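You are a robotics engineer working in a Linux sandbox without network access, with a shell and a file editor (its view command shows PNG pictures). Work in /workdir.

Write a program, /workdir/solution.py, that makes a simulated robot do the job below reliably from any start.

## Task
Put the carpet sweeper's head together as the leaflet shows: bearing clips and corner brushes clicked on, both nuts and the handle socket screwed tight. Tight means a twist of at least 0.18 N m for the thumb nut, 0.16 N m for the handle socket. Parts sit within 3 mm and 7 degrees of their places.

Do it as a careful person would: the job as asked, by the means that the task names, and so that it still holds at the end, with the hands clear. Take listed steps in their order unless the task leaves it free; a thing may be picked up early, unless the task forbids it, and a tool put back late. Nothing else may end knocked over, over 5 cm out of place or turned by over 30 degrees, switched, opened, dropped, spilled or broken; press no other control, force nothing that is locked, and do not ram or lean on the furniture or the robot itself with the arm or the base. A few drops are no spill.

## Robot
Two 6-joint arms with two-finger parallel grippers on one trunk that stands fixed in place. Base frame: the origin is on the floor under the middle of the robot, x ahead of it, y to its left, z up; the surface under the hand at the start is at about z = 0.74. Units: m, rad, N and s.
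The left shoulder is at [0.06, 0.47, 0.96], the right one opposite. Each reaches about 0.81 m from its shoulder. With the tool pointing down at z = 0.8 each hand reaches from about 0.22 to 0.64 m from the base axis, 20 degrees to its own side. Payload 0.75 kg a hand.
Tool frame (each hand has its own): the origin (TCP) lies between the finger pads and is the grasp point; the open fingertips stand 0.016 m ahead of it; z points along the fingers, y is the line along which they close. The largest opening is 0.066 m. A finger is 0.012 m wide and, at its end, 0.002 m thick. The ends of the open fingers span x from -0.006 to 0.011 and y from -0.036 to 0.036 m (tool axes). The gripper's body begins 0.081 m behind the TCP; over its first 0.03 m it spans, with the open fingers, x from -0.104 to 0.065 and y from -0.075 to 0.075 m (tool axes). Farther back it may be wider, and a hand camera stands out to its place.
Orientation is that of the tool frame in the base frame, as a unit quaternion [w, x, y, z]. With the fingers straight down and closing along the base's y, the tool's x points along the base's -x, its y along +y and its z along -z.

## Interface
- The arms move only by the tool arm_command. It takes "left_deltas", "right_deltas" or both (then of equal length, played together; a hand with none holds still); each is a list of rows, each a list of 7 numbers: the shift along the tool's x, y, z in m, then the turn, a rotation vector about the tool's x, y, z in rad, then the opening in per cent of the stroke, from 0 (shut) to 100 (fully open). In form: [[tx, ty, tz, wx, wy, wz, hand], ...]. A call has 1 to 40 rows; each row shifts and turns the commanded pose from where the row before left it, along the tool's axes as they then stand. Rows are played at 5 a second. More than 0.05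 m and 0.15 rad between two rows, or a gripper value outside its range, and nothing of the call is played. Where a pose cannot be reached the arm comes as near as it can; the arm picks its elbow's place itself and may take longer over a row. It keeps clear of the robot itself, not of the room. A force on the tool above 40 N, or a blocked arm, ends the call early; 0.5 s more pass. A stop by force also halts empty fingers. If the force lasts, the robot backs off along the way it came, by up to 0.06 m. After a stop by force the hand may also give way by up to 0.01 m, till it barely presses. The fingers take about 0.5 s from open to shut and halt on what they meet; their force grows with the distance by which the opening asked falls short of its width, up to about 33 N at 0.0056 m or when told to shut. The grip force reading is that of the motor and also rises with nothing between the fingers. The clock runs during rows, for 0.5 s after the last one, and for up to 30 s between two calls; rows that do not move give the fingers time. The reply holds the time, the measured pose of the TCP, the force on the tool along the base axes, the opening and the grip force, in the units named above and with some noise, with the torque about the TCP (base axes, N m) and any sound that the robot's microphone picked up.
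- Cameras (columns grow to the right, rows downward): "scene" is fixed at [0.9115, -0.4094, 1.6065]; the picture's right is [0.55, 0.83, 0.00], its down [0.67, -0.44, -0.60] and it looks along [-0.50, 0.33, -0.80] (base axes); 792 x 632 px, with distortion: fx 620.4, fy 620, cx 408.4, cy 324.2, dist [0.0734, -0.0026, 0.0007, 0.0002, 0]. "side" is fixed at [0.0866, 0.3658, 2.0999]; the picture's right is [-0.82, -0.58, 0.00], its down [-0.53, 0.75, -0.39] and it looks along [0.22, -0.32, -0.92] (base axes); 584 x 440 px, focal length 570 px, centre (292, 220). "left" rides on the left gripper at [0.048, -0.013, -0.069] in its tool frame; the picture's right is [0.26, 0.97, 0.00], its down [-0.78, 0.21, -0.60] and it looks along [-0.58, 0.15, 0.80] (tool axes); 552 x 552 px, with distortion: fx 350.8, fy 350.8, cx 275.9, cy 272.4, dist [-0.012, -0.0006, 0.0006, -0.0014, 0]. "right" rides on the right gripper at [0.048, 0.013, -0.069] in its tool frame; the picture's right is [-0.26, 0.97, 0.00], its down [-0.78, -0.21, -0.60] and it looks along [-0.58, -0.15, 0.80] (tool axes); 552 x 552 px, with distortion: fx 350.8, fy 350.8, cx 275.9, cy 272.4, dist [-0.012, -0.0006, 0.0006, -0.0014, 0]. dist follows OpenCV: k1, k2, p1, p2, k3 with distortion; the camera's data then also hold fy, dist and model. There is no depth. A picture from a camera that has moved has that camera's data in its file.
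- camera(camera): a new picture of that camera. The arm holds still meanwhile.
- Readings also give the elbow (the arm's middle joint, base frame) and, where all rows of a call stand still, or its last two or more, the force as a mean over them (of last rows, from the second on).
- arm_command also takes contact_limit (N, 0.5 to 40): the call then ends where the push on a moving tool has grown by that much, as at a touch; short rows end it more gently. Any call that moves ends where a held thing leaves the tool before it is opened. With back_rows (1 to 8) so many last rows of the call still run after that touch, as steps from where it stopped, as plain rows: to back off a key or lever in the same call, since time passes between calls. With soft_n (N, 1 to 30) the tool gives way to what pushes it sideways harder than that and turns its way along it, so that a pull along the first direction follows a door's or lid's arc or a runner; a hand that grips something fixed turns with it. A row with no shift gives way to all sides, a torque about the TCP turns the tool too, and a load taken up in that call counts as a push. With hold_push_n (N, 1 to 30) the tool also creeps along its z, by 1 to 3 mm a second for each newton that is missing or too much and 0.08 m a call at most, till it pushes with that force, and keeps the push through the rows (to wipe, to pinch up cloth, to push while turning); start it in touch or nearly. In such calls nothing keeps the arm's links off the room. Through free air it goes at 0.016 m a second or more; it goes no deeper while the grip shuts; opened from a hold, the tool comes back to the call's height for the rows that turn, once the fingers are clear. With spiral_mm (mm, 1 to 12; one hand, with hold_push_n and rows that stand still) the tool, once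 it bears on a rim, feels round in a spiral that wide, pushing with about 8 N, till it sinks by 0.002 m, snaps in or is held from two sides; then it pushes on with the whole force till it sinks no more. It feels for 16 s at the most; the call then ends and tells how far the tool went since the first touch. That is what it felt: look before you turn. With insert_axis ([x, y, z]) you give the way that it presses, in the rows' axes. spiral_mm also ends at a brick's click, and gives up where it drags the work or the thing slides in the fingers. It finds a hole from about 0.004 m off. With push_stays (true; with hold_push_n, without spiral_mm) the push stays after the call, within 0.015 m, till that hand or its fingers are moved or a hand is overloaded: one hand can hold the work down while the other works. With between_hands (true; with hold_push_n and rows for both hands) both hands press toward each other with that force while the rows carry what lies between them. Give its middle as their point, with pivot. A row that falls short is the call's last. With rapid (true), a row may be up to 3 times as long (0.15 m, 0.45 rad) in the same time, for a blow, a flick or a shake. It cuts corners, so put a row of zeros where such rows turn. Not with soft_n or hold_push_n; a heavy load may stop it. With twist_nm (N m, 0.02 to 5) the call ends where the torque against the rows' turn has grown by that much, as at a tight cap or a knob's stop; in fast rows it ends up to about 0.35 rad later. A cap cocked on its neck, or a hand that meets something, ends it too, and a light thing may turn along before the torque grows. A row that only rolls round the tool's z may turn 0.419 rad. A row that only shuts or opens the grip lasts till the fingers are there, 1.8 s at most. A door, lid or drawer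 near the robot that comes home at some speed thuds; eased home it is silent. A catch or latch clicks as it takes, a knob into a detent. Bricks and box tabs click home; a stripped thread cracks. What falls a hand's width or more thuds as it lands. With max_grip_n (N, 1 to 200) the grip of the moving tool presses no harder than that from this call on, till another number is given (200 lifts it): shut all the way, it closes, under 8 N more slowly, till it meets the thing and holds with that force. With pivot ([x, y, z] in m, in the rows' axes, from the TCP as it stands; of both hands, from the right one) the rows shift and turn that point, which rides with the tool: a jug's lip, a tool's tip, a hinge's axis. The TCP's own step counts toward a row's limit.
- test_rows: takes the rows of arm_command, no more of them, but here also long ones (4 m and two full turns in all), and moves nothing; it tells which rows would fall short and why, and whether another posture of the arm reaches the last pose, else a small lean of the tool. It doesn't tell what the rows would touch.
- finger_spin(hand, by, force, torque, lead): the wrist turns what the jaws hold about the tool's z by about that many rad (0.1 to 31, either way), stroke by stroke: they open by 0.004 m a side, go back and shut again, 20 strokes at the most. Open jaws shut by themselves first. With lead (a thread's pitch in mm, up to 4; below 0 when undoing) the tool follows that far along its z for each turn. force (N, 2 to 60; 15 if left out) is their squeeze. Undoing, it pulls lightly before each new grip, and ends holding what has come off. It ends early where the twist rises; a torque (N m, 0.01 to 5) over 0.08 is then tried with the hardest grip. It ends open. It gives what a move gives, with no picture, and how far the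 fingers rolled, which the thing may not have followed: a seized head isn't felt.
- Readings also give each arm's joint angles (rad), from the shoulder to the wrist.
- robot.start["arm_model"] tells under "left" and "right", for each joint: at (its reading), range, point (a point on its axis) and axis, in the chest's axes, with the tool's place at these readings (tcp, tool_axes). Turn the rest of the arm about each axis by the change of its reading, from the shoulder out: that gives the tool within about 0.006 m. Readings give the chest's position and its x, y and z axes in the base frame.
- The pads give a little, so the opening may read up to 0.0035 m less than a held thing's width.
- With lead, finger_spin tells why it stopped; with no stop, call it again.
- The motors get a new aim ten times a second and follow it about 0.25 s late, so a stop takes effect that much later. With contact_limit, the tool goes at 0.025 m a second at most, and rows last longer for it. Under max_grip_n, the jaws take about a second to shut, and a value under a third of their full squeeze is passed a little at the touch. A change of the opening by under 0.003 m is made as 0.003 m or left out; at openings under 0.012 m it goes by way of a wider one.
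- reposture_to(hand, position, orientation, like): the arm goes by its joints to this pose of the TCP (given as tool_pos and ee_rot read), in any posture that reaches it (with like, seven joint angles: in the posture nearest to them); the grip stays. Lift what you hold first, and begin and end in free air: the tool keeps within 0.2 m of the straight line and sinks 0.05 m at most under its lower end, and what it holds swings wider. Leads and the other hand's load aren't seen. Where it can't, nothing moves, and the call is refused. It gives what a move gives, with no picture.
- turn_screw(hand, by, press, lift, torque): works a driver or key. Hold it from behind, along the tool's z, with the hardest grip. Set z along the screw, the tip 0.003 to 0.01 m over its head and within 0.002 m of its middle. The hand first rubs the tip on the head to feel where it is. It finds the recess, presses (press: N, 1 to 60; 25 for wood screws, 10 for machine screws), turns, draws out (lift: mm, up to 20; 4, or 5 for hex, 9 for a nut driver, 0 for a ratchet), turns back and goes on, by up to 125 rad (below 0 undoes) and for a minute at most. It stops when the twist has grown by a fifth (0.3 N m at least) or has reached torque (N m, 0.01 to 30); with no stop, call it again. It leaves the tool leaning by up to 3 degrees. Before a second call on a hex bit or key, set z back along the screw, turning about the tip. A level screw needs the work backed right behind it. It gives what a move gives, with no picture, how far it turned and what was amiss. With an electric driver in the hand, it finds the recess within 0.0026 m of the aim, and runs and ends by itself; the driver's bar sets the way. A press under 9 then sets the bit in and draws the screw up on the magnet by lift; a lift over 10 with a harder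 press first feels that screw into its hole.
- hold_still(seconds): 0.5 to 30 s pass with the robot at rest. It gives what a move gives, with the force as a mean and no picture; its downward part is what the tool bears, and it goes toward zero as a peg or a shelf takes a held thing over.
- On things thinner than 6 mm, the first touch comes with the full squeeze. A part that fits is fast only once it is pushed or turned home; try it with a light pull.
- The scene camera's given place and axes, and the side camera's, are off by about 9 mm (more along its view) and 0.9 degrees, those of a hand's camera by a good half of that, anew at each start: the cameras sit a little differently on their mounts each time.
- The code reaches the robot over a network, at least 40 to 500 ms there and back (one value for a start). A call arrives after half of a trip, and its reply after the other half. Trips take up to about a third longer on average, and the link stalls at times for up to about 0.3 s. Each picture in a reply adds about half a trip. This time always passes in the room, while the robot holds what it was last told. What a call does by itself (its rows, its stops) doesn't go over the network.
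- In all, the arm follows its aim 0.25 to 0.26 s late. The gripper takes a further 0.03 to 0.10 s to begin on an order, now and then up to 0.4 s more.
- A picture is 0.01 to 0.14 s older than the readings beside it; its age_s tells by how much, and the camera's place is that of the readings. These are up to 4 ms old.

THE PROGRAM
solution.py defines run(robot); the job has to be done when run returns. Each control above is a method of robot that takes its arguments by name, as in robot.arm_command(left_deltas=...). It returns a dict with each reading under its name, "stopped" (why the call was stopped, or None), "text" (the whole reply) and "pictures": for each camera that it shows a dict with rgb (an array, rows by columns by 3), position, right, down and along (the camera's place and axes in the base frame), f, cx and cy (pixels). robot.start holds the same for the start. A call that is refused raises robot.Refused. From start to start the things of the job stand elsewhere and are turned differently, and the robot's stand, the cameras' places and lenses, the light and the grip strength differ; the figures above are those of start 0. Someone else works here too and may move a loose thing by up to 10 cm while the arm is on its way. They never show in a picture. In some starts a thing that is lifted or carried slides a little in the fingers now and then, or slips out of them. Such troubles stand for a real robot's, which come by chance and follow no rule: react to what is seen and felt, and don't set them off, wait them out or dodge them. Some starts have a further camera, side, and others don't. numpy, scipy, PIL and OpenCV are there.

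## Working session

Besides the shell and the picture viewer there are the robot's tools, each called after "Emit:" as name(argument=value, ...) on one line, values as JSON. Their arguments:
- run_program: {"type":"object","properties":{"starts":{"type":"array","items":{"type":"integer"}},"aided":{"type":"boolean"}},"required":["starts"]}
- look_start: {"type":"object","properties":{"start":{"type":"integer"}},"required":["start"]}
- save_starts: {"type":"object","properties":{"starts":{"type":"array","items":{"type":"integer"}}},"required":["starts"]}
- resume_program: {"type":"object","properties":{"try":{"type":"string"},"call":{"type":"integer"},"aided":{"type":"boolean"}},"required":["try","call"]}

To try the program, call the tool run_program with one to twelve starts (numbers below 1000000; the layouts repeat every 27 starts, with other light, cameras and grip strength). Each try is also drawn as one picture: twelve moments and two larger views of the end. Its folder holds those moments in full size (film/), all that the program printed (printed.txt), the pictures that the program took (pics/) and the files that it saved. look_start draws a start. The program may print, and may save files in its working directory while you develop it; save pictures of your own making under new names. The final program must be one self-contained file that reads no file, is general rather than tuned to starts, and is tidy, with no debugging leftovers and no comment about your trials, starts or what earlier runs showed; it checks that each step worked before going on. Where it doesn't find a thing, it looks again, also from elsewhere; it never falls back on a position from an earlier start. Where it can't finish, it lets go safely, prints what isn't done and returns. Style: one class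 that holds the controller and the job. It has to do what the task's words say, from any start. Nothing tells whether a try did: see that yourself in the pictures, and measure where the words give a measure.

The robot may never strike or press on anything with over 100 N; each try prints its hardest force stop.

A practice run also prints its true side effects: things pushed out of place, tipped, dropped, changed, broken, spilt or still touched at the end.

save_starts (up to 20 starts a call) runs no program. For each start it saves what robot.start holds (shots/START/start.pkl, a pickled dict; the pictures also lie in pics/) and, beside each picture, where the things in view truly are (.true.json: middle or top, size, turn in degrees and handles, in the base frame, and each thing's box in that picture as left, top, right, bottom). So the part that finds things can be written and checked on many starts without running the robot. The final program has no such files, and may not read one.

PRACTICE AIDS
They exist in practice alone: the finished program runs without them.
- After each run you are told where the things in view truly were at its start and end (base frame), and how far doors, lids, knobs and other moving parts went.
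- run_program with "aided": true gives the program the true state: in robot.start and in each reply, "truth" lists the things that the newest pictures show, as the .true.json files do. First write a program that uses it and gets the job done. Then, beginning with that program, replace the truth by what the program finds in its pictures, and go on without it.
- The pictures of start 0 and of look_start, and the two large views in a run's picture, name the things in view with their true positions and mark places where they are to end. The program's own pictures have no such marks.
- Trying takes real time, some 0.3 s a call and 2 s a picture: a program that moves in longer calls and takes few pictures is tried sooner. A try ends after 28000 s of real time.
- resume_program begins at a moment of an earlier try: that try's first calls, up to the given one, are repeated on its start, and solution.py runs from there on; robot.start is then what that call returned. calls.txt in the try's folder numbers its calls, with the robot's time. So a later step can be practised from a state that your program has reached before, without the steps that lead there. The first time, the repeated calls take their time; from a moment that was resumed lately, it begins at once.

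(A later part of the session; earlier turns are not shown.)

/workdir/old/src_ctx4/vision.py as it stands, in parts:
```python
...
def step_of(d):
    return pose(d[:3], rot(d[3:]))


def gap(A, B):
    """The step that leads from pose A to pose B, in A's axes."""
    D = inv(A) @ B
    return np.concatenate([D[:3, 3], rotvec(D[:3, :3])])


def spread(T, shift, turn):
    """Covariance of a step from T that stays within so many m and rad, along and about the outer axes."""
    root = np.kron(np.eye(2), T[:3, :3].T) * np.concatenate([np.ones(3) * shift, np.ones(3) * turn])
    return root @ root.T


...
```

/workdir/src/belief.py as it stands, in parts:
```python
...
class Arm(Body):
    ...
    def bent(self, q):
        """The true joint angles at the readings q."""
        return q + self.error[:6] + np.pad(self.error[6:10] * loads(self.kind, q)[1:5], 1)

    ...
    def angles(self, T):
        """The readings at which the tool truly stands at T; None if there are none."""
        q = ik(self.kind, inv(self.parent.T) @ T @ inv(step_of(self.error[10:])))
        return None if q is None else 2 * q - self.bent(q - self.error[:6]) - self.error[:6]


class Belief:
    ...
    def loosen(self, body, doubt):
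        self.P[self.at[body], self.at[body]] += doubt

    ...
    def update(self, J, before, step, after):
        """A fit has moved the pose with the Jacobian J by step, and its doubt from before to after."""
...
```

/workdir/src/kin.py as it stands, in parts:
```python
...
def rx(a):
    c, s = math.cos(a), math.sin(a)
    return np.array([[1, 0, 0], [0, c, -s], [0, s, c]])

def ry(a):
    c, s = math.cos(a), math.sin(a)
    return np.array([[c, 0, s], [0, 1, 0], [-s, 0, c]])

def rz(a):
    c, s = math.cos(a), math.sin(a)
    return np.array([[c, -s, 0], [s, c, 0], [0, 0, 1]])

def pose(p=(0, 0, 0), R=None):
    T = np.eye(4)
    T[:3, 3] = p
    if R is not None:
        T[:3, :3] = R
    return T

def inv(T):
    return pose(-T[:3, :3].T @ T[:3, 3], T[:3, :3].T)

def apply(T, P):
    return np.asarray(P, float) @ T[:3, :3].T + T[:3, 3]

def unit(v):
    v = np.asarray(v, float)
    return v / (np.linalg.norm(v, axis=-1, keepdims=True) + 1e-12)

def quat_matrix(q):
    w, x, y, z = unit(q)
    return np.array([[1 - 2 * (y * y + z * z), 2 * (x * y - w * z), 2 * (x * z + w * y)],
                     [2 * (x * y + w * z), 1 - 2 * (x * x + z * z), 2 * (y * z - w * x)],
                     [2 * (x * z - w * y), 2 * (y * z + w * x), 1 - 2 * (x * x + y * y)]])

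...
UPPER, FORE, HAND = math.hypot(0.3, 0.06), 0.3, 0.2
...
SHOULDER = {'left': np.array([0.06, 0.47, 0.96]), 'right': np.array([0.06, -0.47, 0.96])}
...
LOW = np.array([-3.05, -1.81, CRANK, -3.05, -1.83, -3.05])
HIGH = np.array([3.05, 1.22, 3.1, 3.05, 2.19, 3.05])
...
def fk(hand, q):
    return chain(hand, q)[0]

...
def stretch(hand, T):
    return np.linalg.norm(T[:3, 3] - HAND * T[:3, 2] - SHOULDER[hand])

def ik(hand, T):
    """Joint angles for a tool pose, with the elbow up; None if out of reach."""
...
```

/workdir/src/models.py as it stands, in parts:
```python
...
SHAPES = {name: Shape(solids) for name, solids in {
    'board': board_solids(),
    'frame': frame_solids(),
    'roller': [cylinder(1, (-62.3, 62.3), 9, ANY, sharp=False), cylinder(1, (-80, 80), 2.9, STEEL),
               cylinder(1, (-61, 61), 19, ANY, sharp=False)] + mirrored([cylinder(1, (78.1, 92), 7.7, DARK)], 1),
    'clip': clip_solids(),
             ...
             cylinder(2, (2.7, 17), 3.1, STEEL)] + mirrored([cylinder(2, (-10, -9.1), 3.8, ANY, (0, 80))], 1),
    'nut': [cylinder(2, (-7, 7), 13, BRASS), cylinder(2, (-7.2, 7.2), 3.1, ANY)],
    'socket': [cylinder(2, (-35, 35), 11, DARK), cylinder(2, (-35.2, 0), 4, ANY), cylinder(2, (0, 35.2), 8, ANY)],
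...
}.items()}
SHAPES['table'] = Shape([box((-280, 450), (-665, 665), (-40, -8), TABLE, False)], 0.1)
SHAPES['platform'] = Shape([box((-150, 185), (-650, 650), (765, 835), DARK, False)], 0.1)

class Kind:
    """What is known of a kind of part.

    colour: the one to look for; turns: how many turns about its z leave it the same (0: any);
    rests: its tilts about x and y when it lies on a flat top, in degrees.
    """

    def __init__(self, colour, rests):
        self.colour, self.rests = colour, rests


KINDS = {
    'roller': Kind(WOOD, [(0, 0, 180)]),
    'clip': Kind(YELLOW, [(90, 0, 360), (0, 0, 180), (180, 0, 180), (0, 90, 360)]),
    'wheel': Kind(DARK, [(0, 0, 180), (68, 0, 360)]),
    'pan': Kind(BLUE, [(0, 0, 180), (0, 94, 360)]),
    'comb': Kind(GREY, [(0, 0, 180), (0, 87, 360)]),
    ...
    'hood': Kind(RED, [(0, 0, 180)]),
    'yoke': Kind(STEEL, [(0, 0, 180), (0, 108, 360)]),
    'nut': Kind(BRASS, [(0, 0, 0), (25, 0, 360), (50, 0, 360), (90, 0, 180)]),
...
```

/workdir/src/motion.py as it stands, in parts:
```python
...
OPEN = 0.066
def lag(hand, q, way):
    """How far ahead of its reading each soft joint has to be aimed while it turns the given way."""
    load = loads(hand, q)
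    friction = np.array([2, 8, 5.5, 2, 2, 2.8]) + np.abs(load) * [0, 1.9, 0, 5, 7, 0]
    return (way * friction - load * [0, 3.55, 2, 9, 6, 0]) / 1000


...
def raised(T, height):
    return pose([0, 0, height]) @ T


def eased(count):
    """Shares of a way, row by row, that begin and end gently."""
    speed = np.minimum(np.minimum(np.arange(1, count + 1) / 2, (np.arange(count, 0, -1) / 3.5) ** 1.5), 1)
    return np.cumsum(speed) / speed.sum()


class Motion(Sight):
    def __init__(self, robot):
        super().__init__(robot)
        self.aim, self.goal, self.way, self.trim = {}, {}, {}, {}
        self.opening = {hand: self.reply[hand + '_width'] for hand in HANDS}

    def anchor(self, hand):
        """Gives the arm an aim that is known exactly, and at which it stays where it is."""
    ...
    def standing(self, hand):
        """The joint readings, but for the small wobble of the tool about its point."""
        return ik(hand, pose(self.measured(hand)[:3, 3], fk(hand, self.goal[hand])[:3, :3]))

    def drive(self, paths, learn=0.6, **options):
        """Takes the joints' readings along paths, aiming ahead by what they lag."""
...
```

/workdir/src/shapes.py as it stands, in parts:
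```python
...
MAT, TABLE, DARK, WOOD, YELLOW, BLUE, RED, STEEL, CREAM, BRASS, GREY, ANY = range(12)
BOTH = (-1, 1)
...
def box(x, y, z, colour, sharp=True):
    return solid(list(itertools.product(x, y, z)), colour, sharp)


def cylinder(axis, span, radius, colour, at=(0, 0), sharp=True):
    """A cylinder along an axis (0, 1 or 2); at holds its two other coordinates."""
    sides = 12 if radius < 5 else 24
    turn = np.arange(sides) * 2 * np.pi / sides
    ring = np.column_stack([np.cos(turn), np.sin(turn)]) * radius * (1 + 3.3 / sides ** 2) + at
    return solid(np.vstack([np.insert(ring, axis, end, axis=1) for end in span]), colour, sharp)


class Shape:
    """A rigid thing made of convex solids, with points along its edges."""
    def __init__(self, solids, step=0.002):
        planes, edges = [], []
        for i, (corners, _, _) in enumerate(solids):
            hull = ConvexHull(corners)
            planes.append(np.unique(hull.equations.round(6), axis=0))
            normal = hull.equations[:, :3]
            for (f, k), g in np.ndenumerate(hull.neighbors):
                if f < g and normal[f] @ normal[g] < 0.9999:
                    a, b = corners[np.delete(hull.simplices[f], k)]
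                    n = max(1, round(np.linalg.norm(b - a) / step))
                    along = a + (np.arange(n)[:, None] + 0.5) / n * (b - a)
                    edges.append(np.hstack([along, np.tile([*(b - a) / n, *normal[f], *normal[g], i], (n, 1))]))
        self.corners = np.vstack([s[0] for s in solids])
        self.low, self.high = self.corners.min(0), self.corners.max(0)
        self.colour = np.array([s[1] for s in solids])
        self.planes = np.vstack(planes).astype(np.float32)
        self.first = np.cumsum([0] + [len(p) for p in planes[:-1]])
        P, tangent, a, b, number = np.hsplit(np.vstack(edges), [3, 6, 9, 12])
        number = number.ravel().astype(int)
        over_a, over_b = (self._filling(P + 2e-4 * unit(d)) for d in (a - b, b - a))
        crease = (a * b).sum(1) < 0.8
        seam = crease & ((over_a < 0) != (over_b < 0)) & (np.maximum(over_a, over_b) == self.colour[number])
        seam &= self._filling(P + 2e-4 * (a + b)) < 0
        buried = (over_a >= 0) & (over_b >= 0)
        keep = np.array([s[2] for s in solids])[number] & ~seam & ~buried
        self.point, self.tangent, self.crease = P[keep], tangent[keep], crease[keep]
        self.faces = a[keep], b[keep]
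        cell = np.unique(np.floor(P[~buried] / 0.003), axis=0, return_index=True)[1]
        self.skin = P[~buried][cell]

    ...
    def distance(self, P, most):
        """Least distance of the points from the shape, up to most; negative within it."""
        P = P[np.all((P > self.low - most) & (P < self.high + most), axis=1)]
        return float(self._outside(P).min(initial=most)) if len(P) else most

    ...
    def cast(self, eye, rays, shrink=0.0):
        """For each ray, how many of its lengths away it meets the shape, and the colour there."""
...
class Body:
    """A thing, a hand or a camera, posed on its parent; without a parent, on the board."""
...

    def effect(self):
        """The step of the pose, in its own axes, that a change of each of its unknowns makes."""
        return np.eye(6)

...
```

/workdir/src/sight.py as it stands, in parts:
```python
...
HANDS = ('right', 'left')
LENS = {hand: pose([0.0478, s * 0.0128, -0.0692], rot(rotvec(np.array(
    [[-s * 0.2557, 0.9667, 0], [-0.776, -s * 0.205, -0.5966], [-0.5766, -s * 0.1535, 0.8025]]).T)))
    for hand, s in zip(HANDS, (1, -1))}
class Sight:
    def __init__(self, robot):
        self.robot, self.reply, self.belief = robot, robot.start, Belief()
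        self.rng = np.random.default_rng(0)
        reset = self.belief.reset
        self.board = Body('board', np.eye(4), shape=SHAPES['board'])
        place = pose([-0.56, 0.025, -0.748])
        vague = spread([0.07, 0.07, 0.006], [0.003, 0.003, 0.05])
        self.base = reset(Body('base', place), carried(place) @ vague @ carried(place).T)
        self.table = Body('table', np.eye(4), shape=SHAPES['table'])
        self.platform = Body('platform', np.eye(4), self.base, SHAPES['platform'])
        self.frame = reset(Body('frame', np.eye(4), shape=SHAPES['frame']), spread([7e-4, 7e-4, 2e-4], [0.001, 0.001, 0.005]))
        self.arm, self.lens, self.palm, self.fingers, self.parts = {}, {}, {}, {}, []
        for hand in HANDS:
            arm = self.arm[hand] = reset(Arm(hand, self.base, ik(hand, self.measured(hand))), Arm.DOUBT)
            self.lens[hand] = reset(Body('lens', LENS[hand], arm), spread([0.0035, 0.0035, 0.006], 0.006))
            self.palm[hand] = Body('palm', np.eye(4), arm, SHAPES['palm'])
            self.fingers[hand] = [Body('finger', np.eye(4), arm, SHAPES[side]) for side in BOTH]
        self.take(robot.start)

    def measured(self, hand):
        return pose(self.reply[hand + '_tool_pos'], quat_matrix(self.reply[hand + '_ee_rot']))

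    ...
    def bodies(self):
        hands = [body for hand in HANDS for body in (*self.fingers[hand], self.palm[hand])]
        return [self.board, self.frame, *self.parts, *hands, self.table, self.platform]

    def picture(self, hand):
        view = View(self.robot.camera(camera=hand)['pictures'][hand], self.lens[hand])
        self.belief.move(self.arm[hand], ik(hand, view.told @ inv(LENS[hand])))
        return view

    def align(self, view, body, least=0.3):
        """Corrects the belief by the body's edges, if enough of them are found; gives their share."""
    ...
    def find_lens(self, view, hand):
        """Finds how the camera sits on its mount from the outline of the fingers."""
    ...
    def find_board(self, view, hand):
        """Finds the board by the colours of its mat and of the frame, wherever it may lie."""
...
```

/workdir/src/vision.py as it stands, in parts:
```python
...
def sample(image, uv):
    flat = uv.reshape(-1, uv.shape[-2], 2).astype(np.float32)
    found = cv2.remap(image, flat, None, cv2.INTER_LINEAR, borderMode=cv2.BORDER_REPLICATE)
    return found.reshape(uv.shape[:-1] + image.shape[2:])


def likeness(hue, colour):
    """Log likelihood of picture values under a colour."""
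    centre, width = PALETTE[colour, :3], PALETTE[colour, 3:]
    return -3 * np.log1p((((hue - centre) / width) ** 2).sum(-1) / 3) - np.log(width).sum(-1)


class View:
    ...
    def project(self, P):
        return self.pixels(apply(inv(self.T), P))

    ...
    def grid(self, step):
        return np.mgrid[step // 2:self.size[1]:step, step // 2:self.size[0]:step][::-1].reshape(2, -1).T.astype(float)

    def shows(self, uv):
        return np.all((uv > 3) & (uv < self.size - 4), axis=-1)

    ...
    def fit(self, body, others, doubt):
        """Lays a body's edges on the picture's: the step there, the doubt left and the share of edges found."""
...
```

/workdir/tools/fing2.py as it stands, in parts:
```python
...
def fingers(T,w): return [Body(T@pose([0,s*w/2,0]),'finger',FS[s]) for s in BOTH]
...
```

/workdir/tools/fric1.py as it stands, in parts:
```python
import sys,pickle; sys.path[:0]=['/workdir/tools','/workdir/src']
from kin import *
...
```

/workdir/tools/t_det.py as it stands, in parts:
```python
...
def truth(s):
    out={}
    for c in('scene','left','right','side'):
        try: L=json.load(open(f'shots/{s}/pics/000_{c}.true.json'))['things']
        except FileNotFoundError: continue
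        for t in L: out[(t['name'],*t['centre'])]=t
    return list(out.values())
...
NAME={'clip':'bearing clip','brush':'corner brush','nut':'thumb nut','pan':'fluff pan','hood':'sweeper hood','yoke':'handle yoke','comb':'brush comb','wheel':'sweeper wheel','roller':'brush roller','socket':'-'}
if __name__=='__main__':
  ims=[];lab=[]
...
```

View /workdir/v/a.png

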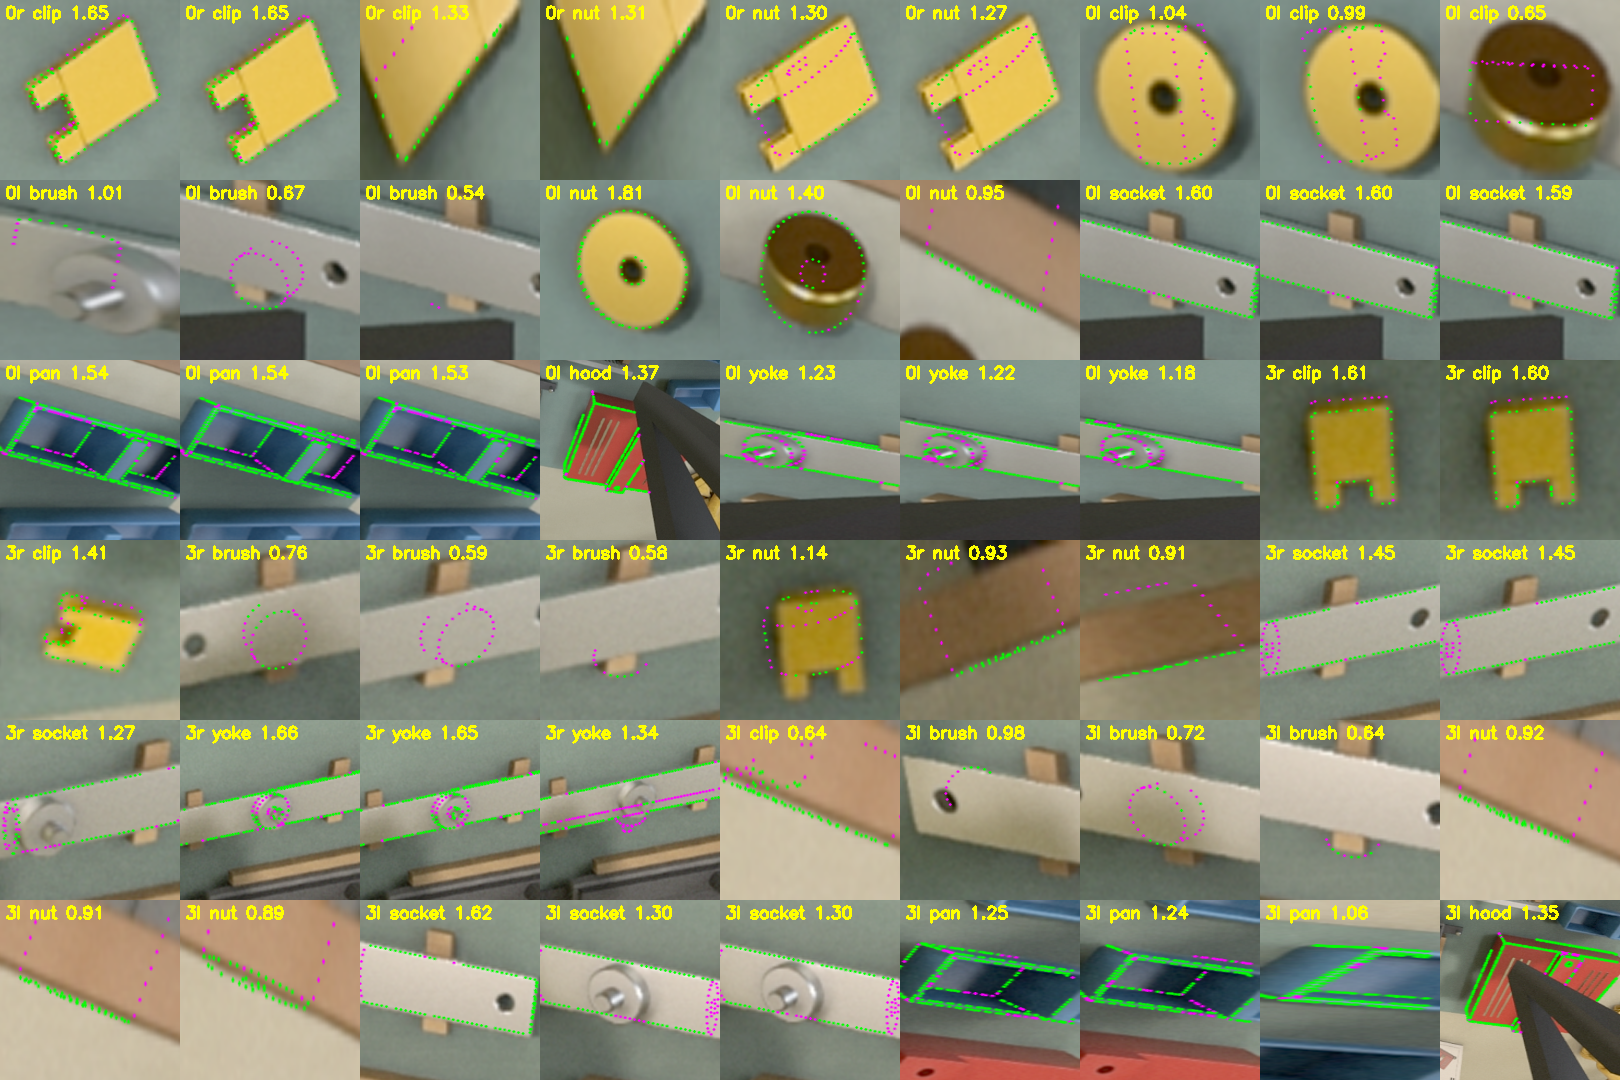

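```bash
cd /workdir; python3 - <<'E'
s=open('src/models.py').read()
a=s.index("SHAPES['table']"); b=s.index("class Kind")
s=s[:a]+'''SHAPES['room'] = Shape([box((-266, 450), (-665, 665), (-40, -8), TABLE, False), box((-280, -266), (-665, 665), (-40, -8), WOOD, False),
                        box((135, 400), (-260, 260), (-8, 260), ANY, False), box((-900, 450), (-700, -665), (-8, 900), ANY, False)], 0.03)
SHAPES['platform'] = Shape([box((-150, 185), (-650, 650), (765, 835), DARK, False)], 0.03)


'''+s[b:]
s=s.replace("cylinder(2, (-7.2, 7.2), 3.1, ANY)","cylinder(2, (-7.2, 7.2), 3.1, DARK)")
s=s.replace("""    'yoke': Kind(STEEL, [(0, 0, 180), (0, 108, 360)]),""","""    'yoke': Kind(STEEL, [(0, 0, 180), (0, 108, 360)]),""")
open('src/models.py','w').write(s)
s=open('src/sight.py').read()
s=s.replace("self.table = Body('table', np.eye(4), shape=SHAPES['table'])","self.room = Body('room', np.eye(4), shape=SHAPES['room'])").replace("self.table, self.platform]","self.room, self.platform]")
open('src/sight.py','w').write(s)
s=open('src/shapes.py').read()
s=s.replace('''    def effect(self):''','''    def apart(self, other, most):
        """Distance between the shapes of two bodies, up to most."""
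        M = inv(other.T) @ self.T
        if other.shape.distance(apply(M, [self.shape.middle]), most + self.shape.radius, True) >= most + self.shape.radius:
            return most
        return min(other.shape.distance(apply(M, self.shape.skin), most), self.shape.distance(apply(inv(M), other.shape.skin), most))

    def effect(self):''')
s=s.replace('''        self.colour = np.array([s[1]''','''        self.middle, self.radius = (self.low + self.high) / 2, math.dist(self.low, self.high) / 2
        self.colour = np.array([s[1]''')
s=s.replace(", most + self.shape.radius, True)",", most + self.shape.radius)")
open('src/shapes.py','w').write(s)
E
cat > src/detect.py <<'E'
from vision import *
from models import *


class Search:
    """Looks in a view for parts, among what the known bodies don't explain."""

    def __init__(self, view, bodies):
        self.view, self.bodies, self.maps = view, bodies, {}
        rays = view.rays(view.grid(4))
        depth, colour = view.cast(bodies, rays)
        rows = len(range(2, view.size[1], 4))
        self.depth = np.minimum(depth, 5).reshape(rows, -1)
        self.spot = view.T[:3, 3] + rays.reshape(rows, -1, 3) * self.depth[..., None]
        self.like = [likeness(view.hue, c) for c in range(ANY + 1)]
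        self.known = np.max(self.like, axis=0) - 2
        for c in np.unique(colour):
            where = cv2.dilate((colour == c).reshape(rows, -1).astype(np.uint8), np.ones((2, 2)))
            where = cv2.resize(where, tuple(view.size), interpolation=cv2.INTER_NEAREST) > 0
            self.known[where] = np.maximum(self.known, self.like[c])[where]
        self.like[ANY] = np.max(self.like[DARK:], axis=0) - 1

    def odds(self, colour):
        """For each pixel, how much better this colour explains it than the known bodies do."""
        if colour not in self.maps:
            self.maps[colour] = np.clip(self.like[colour] - self.known, -2, 2)
        return self.maps[colour]

    def paint(self, kind, T, shifts):
        """How well the colours suit a part at T, moved by each of the shifts in pixels: 1 at best."""
        view, shape = self.view, SHAPES[kind]
        corners = view.project(apply(T, shape.corners))
        uv = corners.min(0) + np.ptp(corners, axis=0) * (np.mgrid[-3:19, -3:19].reshape(2, -1).T + 0.5) / 16
        depth, colour = view.cast([Body(kind, T, shape=shape)], view.rays(uv))
        inside = np.isfinite(depth)
        rim = (cv2.dilate(inside.reshape(22, 22).astype(np.uint8), np.ones((5, 5))).ravel() > 0) & ~inside
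        at = uv + shifts[:, None]
        cell = np.clip(at // 4, 0, np.array(self.depth.shape[::-1]) - 1).astype(int)
        seen = view.shows(at) & (rim | (self.depth[cell[..., 1], cell[..., 0]] > depth - 0.015))
        worth = -0.8 * rim * np.maximum(sample(self.odds(KINDS[kind].colour), at), 0)
        for c in np.unique(colour[inside]):
            k = inside & (colour == c)
            worth[:, k] = sample(self.odds(c), at[:, k])
        return (worth * seen).sum(1) / (2 * inside.sum() + 1)

    def seeds(self, kind, wanted):
        """Pixels around which there is most of the part's colour, and the height of what lies behind them."""
        size = np.sort(SHAPES[kind].high - SHAPES[kind].low) * self.view.f[0] / np.median(self.depth) / 4
        heat = cv2.resize(np.maximum(self.odds(KINDS[kind].colour), -0.3), self.depth.shape[::-1], interpolation=cv2.INTER_AREA)
        heat = cv2.GaussianBlur(heat, (0, 0), min(0.28 * math.sqrt(size[1] * size[2]), 20))
        peaks = np.argwhere((heat == cv2.dilate(heat, np.ones((5, 5)))) & (heat > 0.12) & wanted(self.spot) & (self.spot[..., 2] < 0.1))
        return [(peak[::-1] * 4.0 + 2, self.spot[(*peak, 2)]) for peak in sorted(peaks, key=lambda peak: -heat[tuple(peak)])]

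    def guesses(self, kind, seed, level):
        """Poses in which the part may lie around a pixel, for each of its ways to rest; the best first."""
        view, shape, eye = self.view, SHAPES[kind], self.view.T[:3, 3]
        level = -0.008 if level < -0.004 else 0 if level < 0.03 else level

        def placed(uv, R):
            ray = view.rays(uv[None])[0]
            return pose(eye + ray * (level - (shape.corners @ R[2]).min() - eye[2]) / min(ray[2], -0.1), R)

        for about_x, about_y, period in KINDS[kind].rests:
            found = []
            for yaw in range(0, max(period, 1), 20 if shape.radius < 0.05 else 10):
                R, uv = rz(math.radians(yaw)) @ rx(math.radians(about_x)) @ ry(math.radians(about_y)), seed
                for reach in (0.6, 0.15):
                    T = placed(uv, R)
                    shifts = np.mgrid[-3:4, -3:4].reshape(2, -1).T / 3 * reach * shape.radius * view.f / math.dist(eye, T[:3, 3])
                    scores = self.paint(kind, T, shifts)
                    uv = uv + shifts[scores.argmax()]
                found.append((scores.max(), placed(uv, R)))
            yield sorted(found, key=lambda guess: -guess[0])

    def find(self, kind, wanted, count=3, care=2):
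        """Likely poses of such a part at the wanted spots, each after its grade; the best first."""
        found = []
        for seed, level in self.seeds(kind, wanted)[:count]:
            guesses = [guess for rest in self.guesses(kind, seed, level) for guess in rest[:care]]
            least = max(0.05, max(guess[0] for guess in guesses) - 0.15 * care)
            graded = [self.grade(kind, T) for score, T in guesses if score > least]
            found += sorted(graded, key=lambda g: -g[0])[:1]
        return sorted(found, key=lambda g: -g[0])

    def grade(self, kind, T):
        """Fits a part near T. Its grade is the sum of how well its edges and its colours agree, each up to 1."""
        shape = SHAPES[kind]
        doubt = spread(np.array([0.002, 0.002, 0.001]) + 0.03 * shape.radius, [0.06, 0.06, 0.1], T)
        step, _, support = self.view.fit(Body(kind, T, shape=shape), self.bodies, doubt)
        T = T @ step_of(step)
        return (support or 0) + self.paint(kind, T, np.zeros((1, 2)))[0], T
E
cat >> src/motion.py <<'E'

    def load(self, hand):
        return next((part for part in self.parts if part.parent is self.arm[hand]), None)

    def clearance(self, hand, T, opening, obstacles, most=0.02, load=None):
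        """How near to the obstacles the hand and its load would be at T."""
        moving = [Body('', T @ pose([0, side * opening / 2, 0]), shape=SHAPES[side]) for side in BOTH]
        moving += [Body('', T @ body.local, shape=body.shape) for body in (self.palm[hand], load) if body]
        return min(a.apart(b, most) for a in moving for b in obstacles)

    def around(self, hand):
        """All that the hand could run into."""
        return [body for body in self.bodies() if body.parent is not self.arm[hand]]

    def reaches(self, hand, q, most=0.588):
        return q is not None and np.all((q > LOW + 0.1) & (q < HIGH - 0.1)) and q[4] > 0.2 and stretch(hand, fk(hand, q)) < most

    def route(self, hand, goal):
        """A joint path to the goal that goes up, across and down, as low as is safe; None if there is none."""
        arm, start, load = self.arm[hand], self.standing(hand), self.load(hand)
        obstacles, level = self.around(hand), inv(self.base.T)[2, 3]

        def above(q, height):
            T = fk(hand, q)
            T = raised(T, max(0, level + height - T[2, 3]))
            wrist = T[:3, 3] - HAND * T[:3, 2] - SHOULDER[hand]
            T[:2, 3] -= unit(wrist[:2]) * max(0, math.hypot(*wrist[:2]) - math.sqrt(max(0.595 ** 2 - wrist[2] ** 2, 0)))
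            return ik(hand, T)

        def room(q):
            return self.clearance(hand, self.base.T @ fk(hand, arm.bent(q)), self.opening[hand], obstacles, load=load)

        near = min(room(start), room(goal), 0.02) - 0.003
        for height in (0, 0.08, 0.11, 0.14, 0.18, 0.23, 0.29):
            corners = start, above(start, height), above(goal, height), goal
            if any(q is None for q in corners):
                continue
            path = np.vstack([np.linspace(a, b, int(np.abs(b - a).max() / 0.03) + 2)[1:] for a, b in zip(corners, corners[1:])])
            path = np.vstack([start, path])
            poses = [fk(hand, q) for q in path]
            sizes = np.array([np.linalg.norm(gap(a, b).reshape(2, 3), axis=1) for a, b in zip(poses, poses[1:])])
            time = np.concatenate([[0], np.cumsum((sizes / [0.036, 0.125]).max(1) + 1e-6)])
            path = np.column_stack([np.interp(eased(int(time[-1]) + 3) * time[-1], time, joint) for joint in path.T])
            ends = np.array([min(math.dist(fk(hand, q)[:2, 3], T[:2, 3]) for T in (poses[0], poses[-1])) for q in path])
            if all(room(path[i]) >= min(near + 0.5 * ends[i], 0.02) for i in self.rng.permutation(len(path))):
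                return path

    def travel(self, hand, goal):
        """Moves through free air to joint readings, with the other arm out of the way."""
        other = HANDS[hand == 'right']
        if abs(self.measured(other)[1, 3] - fk(hand, goal)[1, 3]) < 0.4 and not self.tied:
            self.park(other)
        path = self.route(hand, goal)
        return path is not None and self.drive({hand: path}, learn=0.3)

    def park(self, hand):
        side = 1 if hand == 'left' else -1
        goal = ik(hand, pose([0.36, side * 0.47, 0.99], ry(np.pi)))
        if np.abs(goal - self.arm[hand].q).max() > 0.1:
            path = self.route(hand, goal)
            return path is not None and self.drive({hand: path}, learn=0.3)

    def viewpoint(self, hand, point, distance, along):
        """Joint readings from which the hand's camera sees a point from about this far along this line, and their cost."""
        arm, options, obstacles = self.arm[hand], [], self.around(hand)
        for _ in range(1200):
            line = unit(along + self.rng.normal(size=3) * self.rng.choice([0.03, 0.15, 0.4]))
            far = distance * math.exp(self.rng.normal(0.05, 0.15))
            across = unit(np.cross(line, self.rng.normal(size=3)))
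            T = pose(point - line * far, np.column_stack([across, np.cross(line, across), line]) @ rx(-0.2)) @ inv(self.lens[hand].local)
            if T[2, 2] < -0.35 and stretch(hand, inv(self.base.T) @ T) < 0.58:
                q = arm.angles(T)
                if self.reaches(hand, q):
                    cost = 6 * (1 - line @ along) + 3 * math.log(far / distance) ** 2 + 0.06 * np.linalg.norm(q - arm.q)
                    options.append((cost + 0.2 * (1 + T[2, 2]), q, T))
        for cost, q, T in sorted(options, key=lambda option: option[0])[:60]:
            if self.clearance(hand, T, OPEN, [b for b in obstacles if b.parent not in self.arm.values()], 0.03) >= 0.03:
                return cost, q
        return np.inf, None
E
python3 - <<'E'
s=open('/workdir/src/motion.py').read()
s=s.replace("        self.opening = {hand: self.reply","        self.tied = False\n        self.opening = {hand: self.reply")
open('/workdir/src/motion.py','w').write(s)
s=open('/workdir/src/sight.py').read()
s+='''
    def see(self, hand):
        """Takes a picture and corrects the belief by all that it shows."""
        view = self.picture(hand)
        if self.reply[hand + '_width'] > 0.02:
            for finger in self.fingers[hand]:
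                self.align(view, finger, 0.45)
        vague = np.trace(self.belief.doubt(view.lens)[3:, 3:]) > 0.02 ** 2
        support = self.align(view, self.board, 0.4)
        if vague and (support or 1) <= 0.4:
            self.find_board(view, hand)
        self.align(view, self.frame, 0.4)
        for part in sorted(self.parts, key=lambda part: -part.shape.radius):
            self.belief.loosen(part, spread(5e-5, 5e-4))
            part.support = self.align(view, part, 0.5)
        return view
'''
open('/workdir/src/sight.py','w').write(s)
E
cat > src/devlog.py <<'E'
"""Development only: records calls and replies, so that they can be replayed offline."""
import pickle, cv2, numpy as np
class Recorder:
    def __init__(s,robot): s.robot=robot; s.start=robot.start; s.Refused=robot.Refused; s.log=[]; s.tag=None
    def __getattr__(s,name):
        def call(**kw):
            r=getattr(s.robot,name)(**kw); s.log.append(dict(name=name,kw=kw,r=r,tag=s.tag)); return r
        return call
    def save(s): pickle.dump((s.start,s.log),open('log.pkl','wb'))
E
cat > solution.py <<'E'
import sys,pickle,json,glob; sys.path[:0]=['/workdir/src']
from motion import *
from devlog import *
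import os
DOWN=np.array([0,0,-1.])
NAME={'bearing clip':'clip','corner brush':'brush','thumb nut':'nut','fluff pan':'pan','sweeper hood':'hood','handle yoke':'yoke'}
def run(robot):
    robot=Recorder(robot); j=Motion(robot); truth={}
    def note():
        for t in robot.log[-1]['r'].get('truth',[]): truth[(t['name'],*t['centre'])]=t
    try:
        for h in HANDS: j.anchor(h)
        for h in HANDS:
            v=j.picture(h); note(); j.find_lens(v,h); j.find_board(v,h)
        for h,y in (('right',-.19),('right',-.46),('left',.06),('left',.33)):
            c,q=j.viewpoint(h,np.array([-.09,y,0]),.33,DOWN); ok=j.travel(h,q); robot.tag=('survey',y); j.see(h); note()
            if not ok: print('travel',h,y,c,j.reply['text'][-200:])
        o=np.round((inv(j.base.T)[:3,3]-[.56,-.025,.748])/.05)*.05+[.56,-.025,.748]
        T=[(NAME[t['name']],np.array(t['centre'])-o) for t in truth.values() if t['name'] in NAME]
        T=[t for t in T if t[0] in('clip','brush','nut')]
        for k,p in sorted(T,key=lambda t:-t[1][1]):
            al=unit([*j.rng.normal(size=2)*.3,-1]); c,q,h=min(((*j.viewpoint(h,p,.17,al),h) for h in HANDS),key=lambda x:x[0])
            if q is None: print('no view',k,p); continue
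            ok=j.travel(h,q); robot.tag=('close',k,p); j.see(h)
            if not ok: print('travel',h,k,c,j.reply['text'][-200:])
    finally: robot.save()
E
cat > tools/sim.py <<'E'
"""A kinematic stand-in for the robot, to catch plain bugs."""
import sys,pickle; sys.path[:0]=['/workdir/src','/workdir']
from motion import *
class Fake:
    class Refused(Exception): pass
    def __init__(s,n):
        s.start=pickle.load(open(f'/workdir/shots/{n}/start.pkl','rb')); s.r={k:v for k,v in s.start.items() if k!='pictures'}; s.T={h:pose(s.r[h+'_tool_pos'],quat_matrix(s.r[h+'_ee_rot'])) for h in HANDS}; s.first=set()
    def out(s):
        for h,T in s.T.items():
            q=ik(h,T); M=fk(h,q-lag(h,q,0)); s.r[h+'_tool_pos']=M[:3,3]; s.r[h+'_ee_rot']=np.roll(Rotation.from_matrix(M[:3,:3]).as_quat(),1)
        return dict(s.r)
    def reposture_to(s,hand,position,orientation): s.T[hand]=pose(position,quat_matrix(orientation)); return s.out()
    def arm_command(s,**kw):
        for h in HANDS:
            for r in kw.get(h+'_deltas',[]):
                assert np.linalg.norm(r[:3])<=.05 and np.linalg.norm(r[3:6])<=.15
                s.T[h]=s.T[h]@step_of(np.array(r[:6])); s.r[h+'_width']=r[6]*.00066; s.r['time']+=.2
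        return s.out()
    def camera(s,camera):
        p=dict(s.start['pictures'][camera])
        if camera in s.first:
            M=pose(s.r[camera+'_tool_pos'],quat_matrix(s.r[camera+'_ee_rot']))@LENS[camera]; p.update(position=M[:3,3],right=M[:3,0],down=M[:3,1],along=M[:3,2],rgb=p['rgb']*0+90)
        s.first.add(camera); import json
        return {'pictures':{camera:p},'truth':json.load(open('/workdir/shots/0/pics/000_scene.true.json'))['things']}
if __name__=='__main__':
    import solution,time,os; os.chdir('/tmp'); t=time.time(); f=Fake(0); Sight.find_board_=Sight.find_board
    solution.run(f); print(f.r['time'],time.time()-t)
E
OMP_NUM_THREADS=1 python3 tools/sim.py
```

```text
travel right -0.19 0.07975958570733208 oint angles: [0.415, 0.195, 0.0, 1.414, 0.003, 1.545, 0.414]
right_elbow: [0.167, -0.423, 1.243]
chest position: [-0.0001, -0.0, 0.9599]
chest axes: [[1.0, 0.0, 0.0], [0.0, 1.0, 0.0], [0.0, 0.0, 1.0]]
travel right -0.46 0.07570499947378702 oint angles: [0.415, 0.195, 0.0, 1.414, 0.003, 1.545, 0.414]
right_elbow: [0.167, -0.423, 1.243]
chest position: [-0.0001, -0.0, 0.9599]
chest axes: [[1.0, 0.0, 0.0], [0.0, 1.0, 0.0], [0.0, 0.0, 1.0]]
travel left 0.06 0.09601715950721695 oint angles: [0.415, 0.195, 0.0, 1.414, 0.003, 1.545, 0.414]
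right_elbow: [0.167, -0.423, 1.243]
chest position: [-0.0001, -0.0, 0.9599]
chest axes: [[1.0, 0.0, 0.0], [0.0, 1.0, 0.0], [0.0, 0.0, 1.0]]
travel left 0.33 0.07569717765310047 oint angles: [0.415, 0.195, 0.0, 1.414, 0.003, 1.545, 0.414]
right_elbow: [0.167, -0.423, 1.243]
chest position: [-0.0001, -0.0, 0.9599]
chest axes: [[1.0, 0.0, 0.0], [0.0, 1.0, 0.0], [0.0, 0.0, 1.0]]
travel right clip 0.085441978101231 oint angles: [0.415, 0.195, 0.0, 1.414, 0.003, 1.545, 0.414]
right_elbow: [0.167, -0.423, 1.243]
chest position: [-0.0001, -0.0, 0.9599]
chest axes: [[1.0, 0.0, 0.0], [0.0, 1.0, 0.0], [0.0, 0.0, 1.0]]
travel right brush 0.14859016514567464 oint angles: [0.415, 0.195, 0.0, 1.414, 0.003, 1.545, 0.414]
right_elbow: [0.167, -0.423, 1.243]
chest position: [-0.0001, -0.0, 0.9599]
chest axes: [[1.0, 0.0, 0.0], [0.0, 1.0, 0.0], [0.0, 0.0, 1.0]]
travel right clip 0.04674786431931736 oint angles: [0.415, 0.195, 0.0, 1.414, 0.003, 1.545, 0.414]
right_elbow: [0.167, -0.423, 1.243]
chest position: [-0.0001, -0.0, 0.9599]
chest axes: [[1.0, 0.0, 0.0], [0.0, 1.0, 0.0], [0.0, 0.0, 1.0]]
travel right brush 0.06546260462275713 oint angles: [0.415, 0.195, 0.0, 1.414, 0.003, 1.545, 0.414]
right_elbow: [0.167, -0.423, 1.243]
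chest position: [-0.0001, -0.0, 0.9599]
chest axes: [[1.0, 0.0, 0.0], [0.0, 1.0, 0.0], [0.0, 0.0, 1.0]]
1.5999999999999999 5.481754541397095
```

```bash
cd /workdir; sed -i 's/return float(self._outside(P).min(initial=most)) if len(P) else most/return min(most, float(self._outside(P).min())) if len(P) else most/' src/shapes.py; OMP_NUM_THREADS=1 python3 tools/sim.py | cut -c1-80; nproc; python3 -c "import os;print(os.environ.get('OMP_NUM_THREADS'))"
```

```text
28.59999999999993 5.359310865402222
2
None
```

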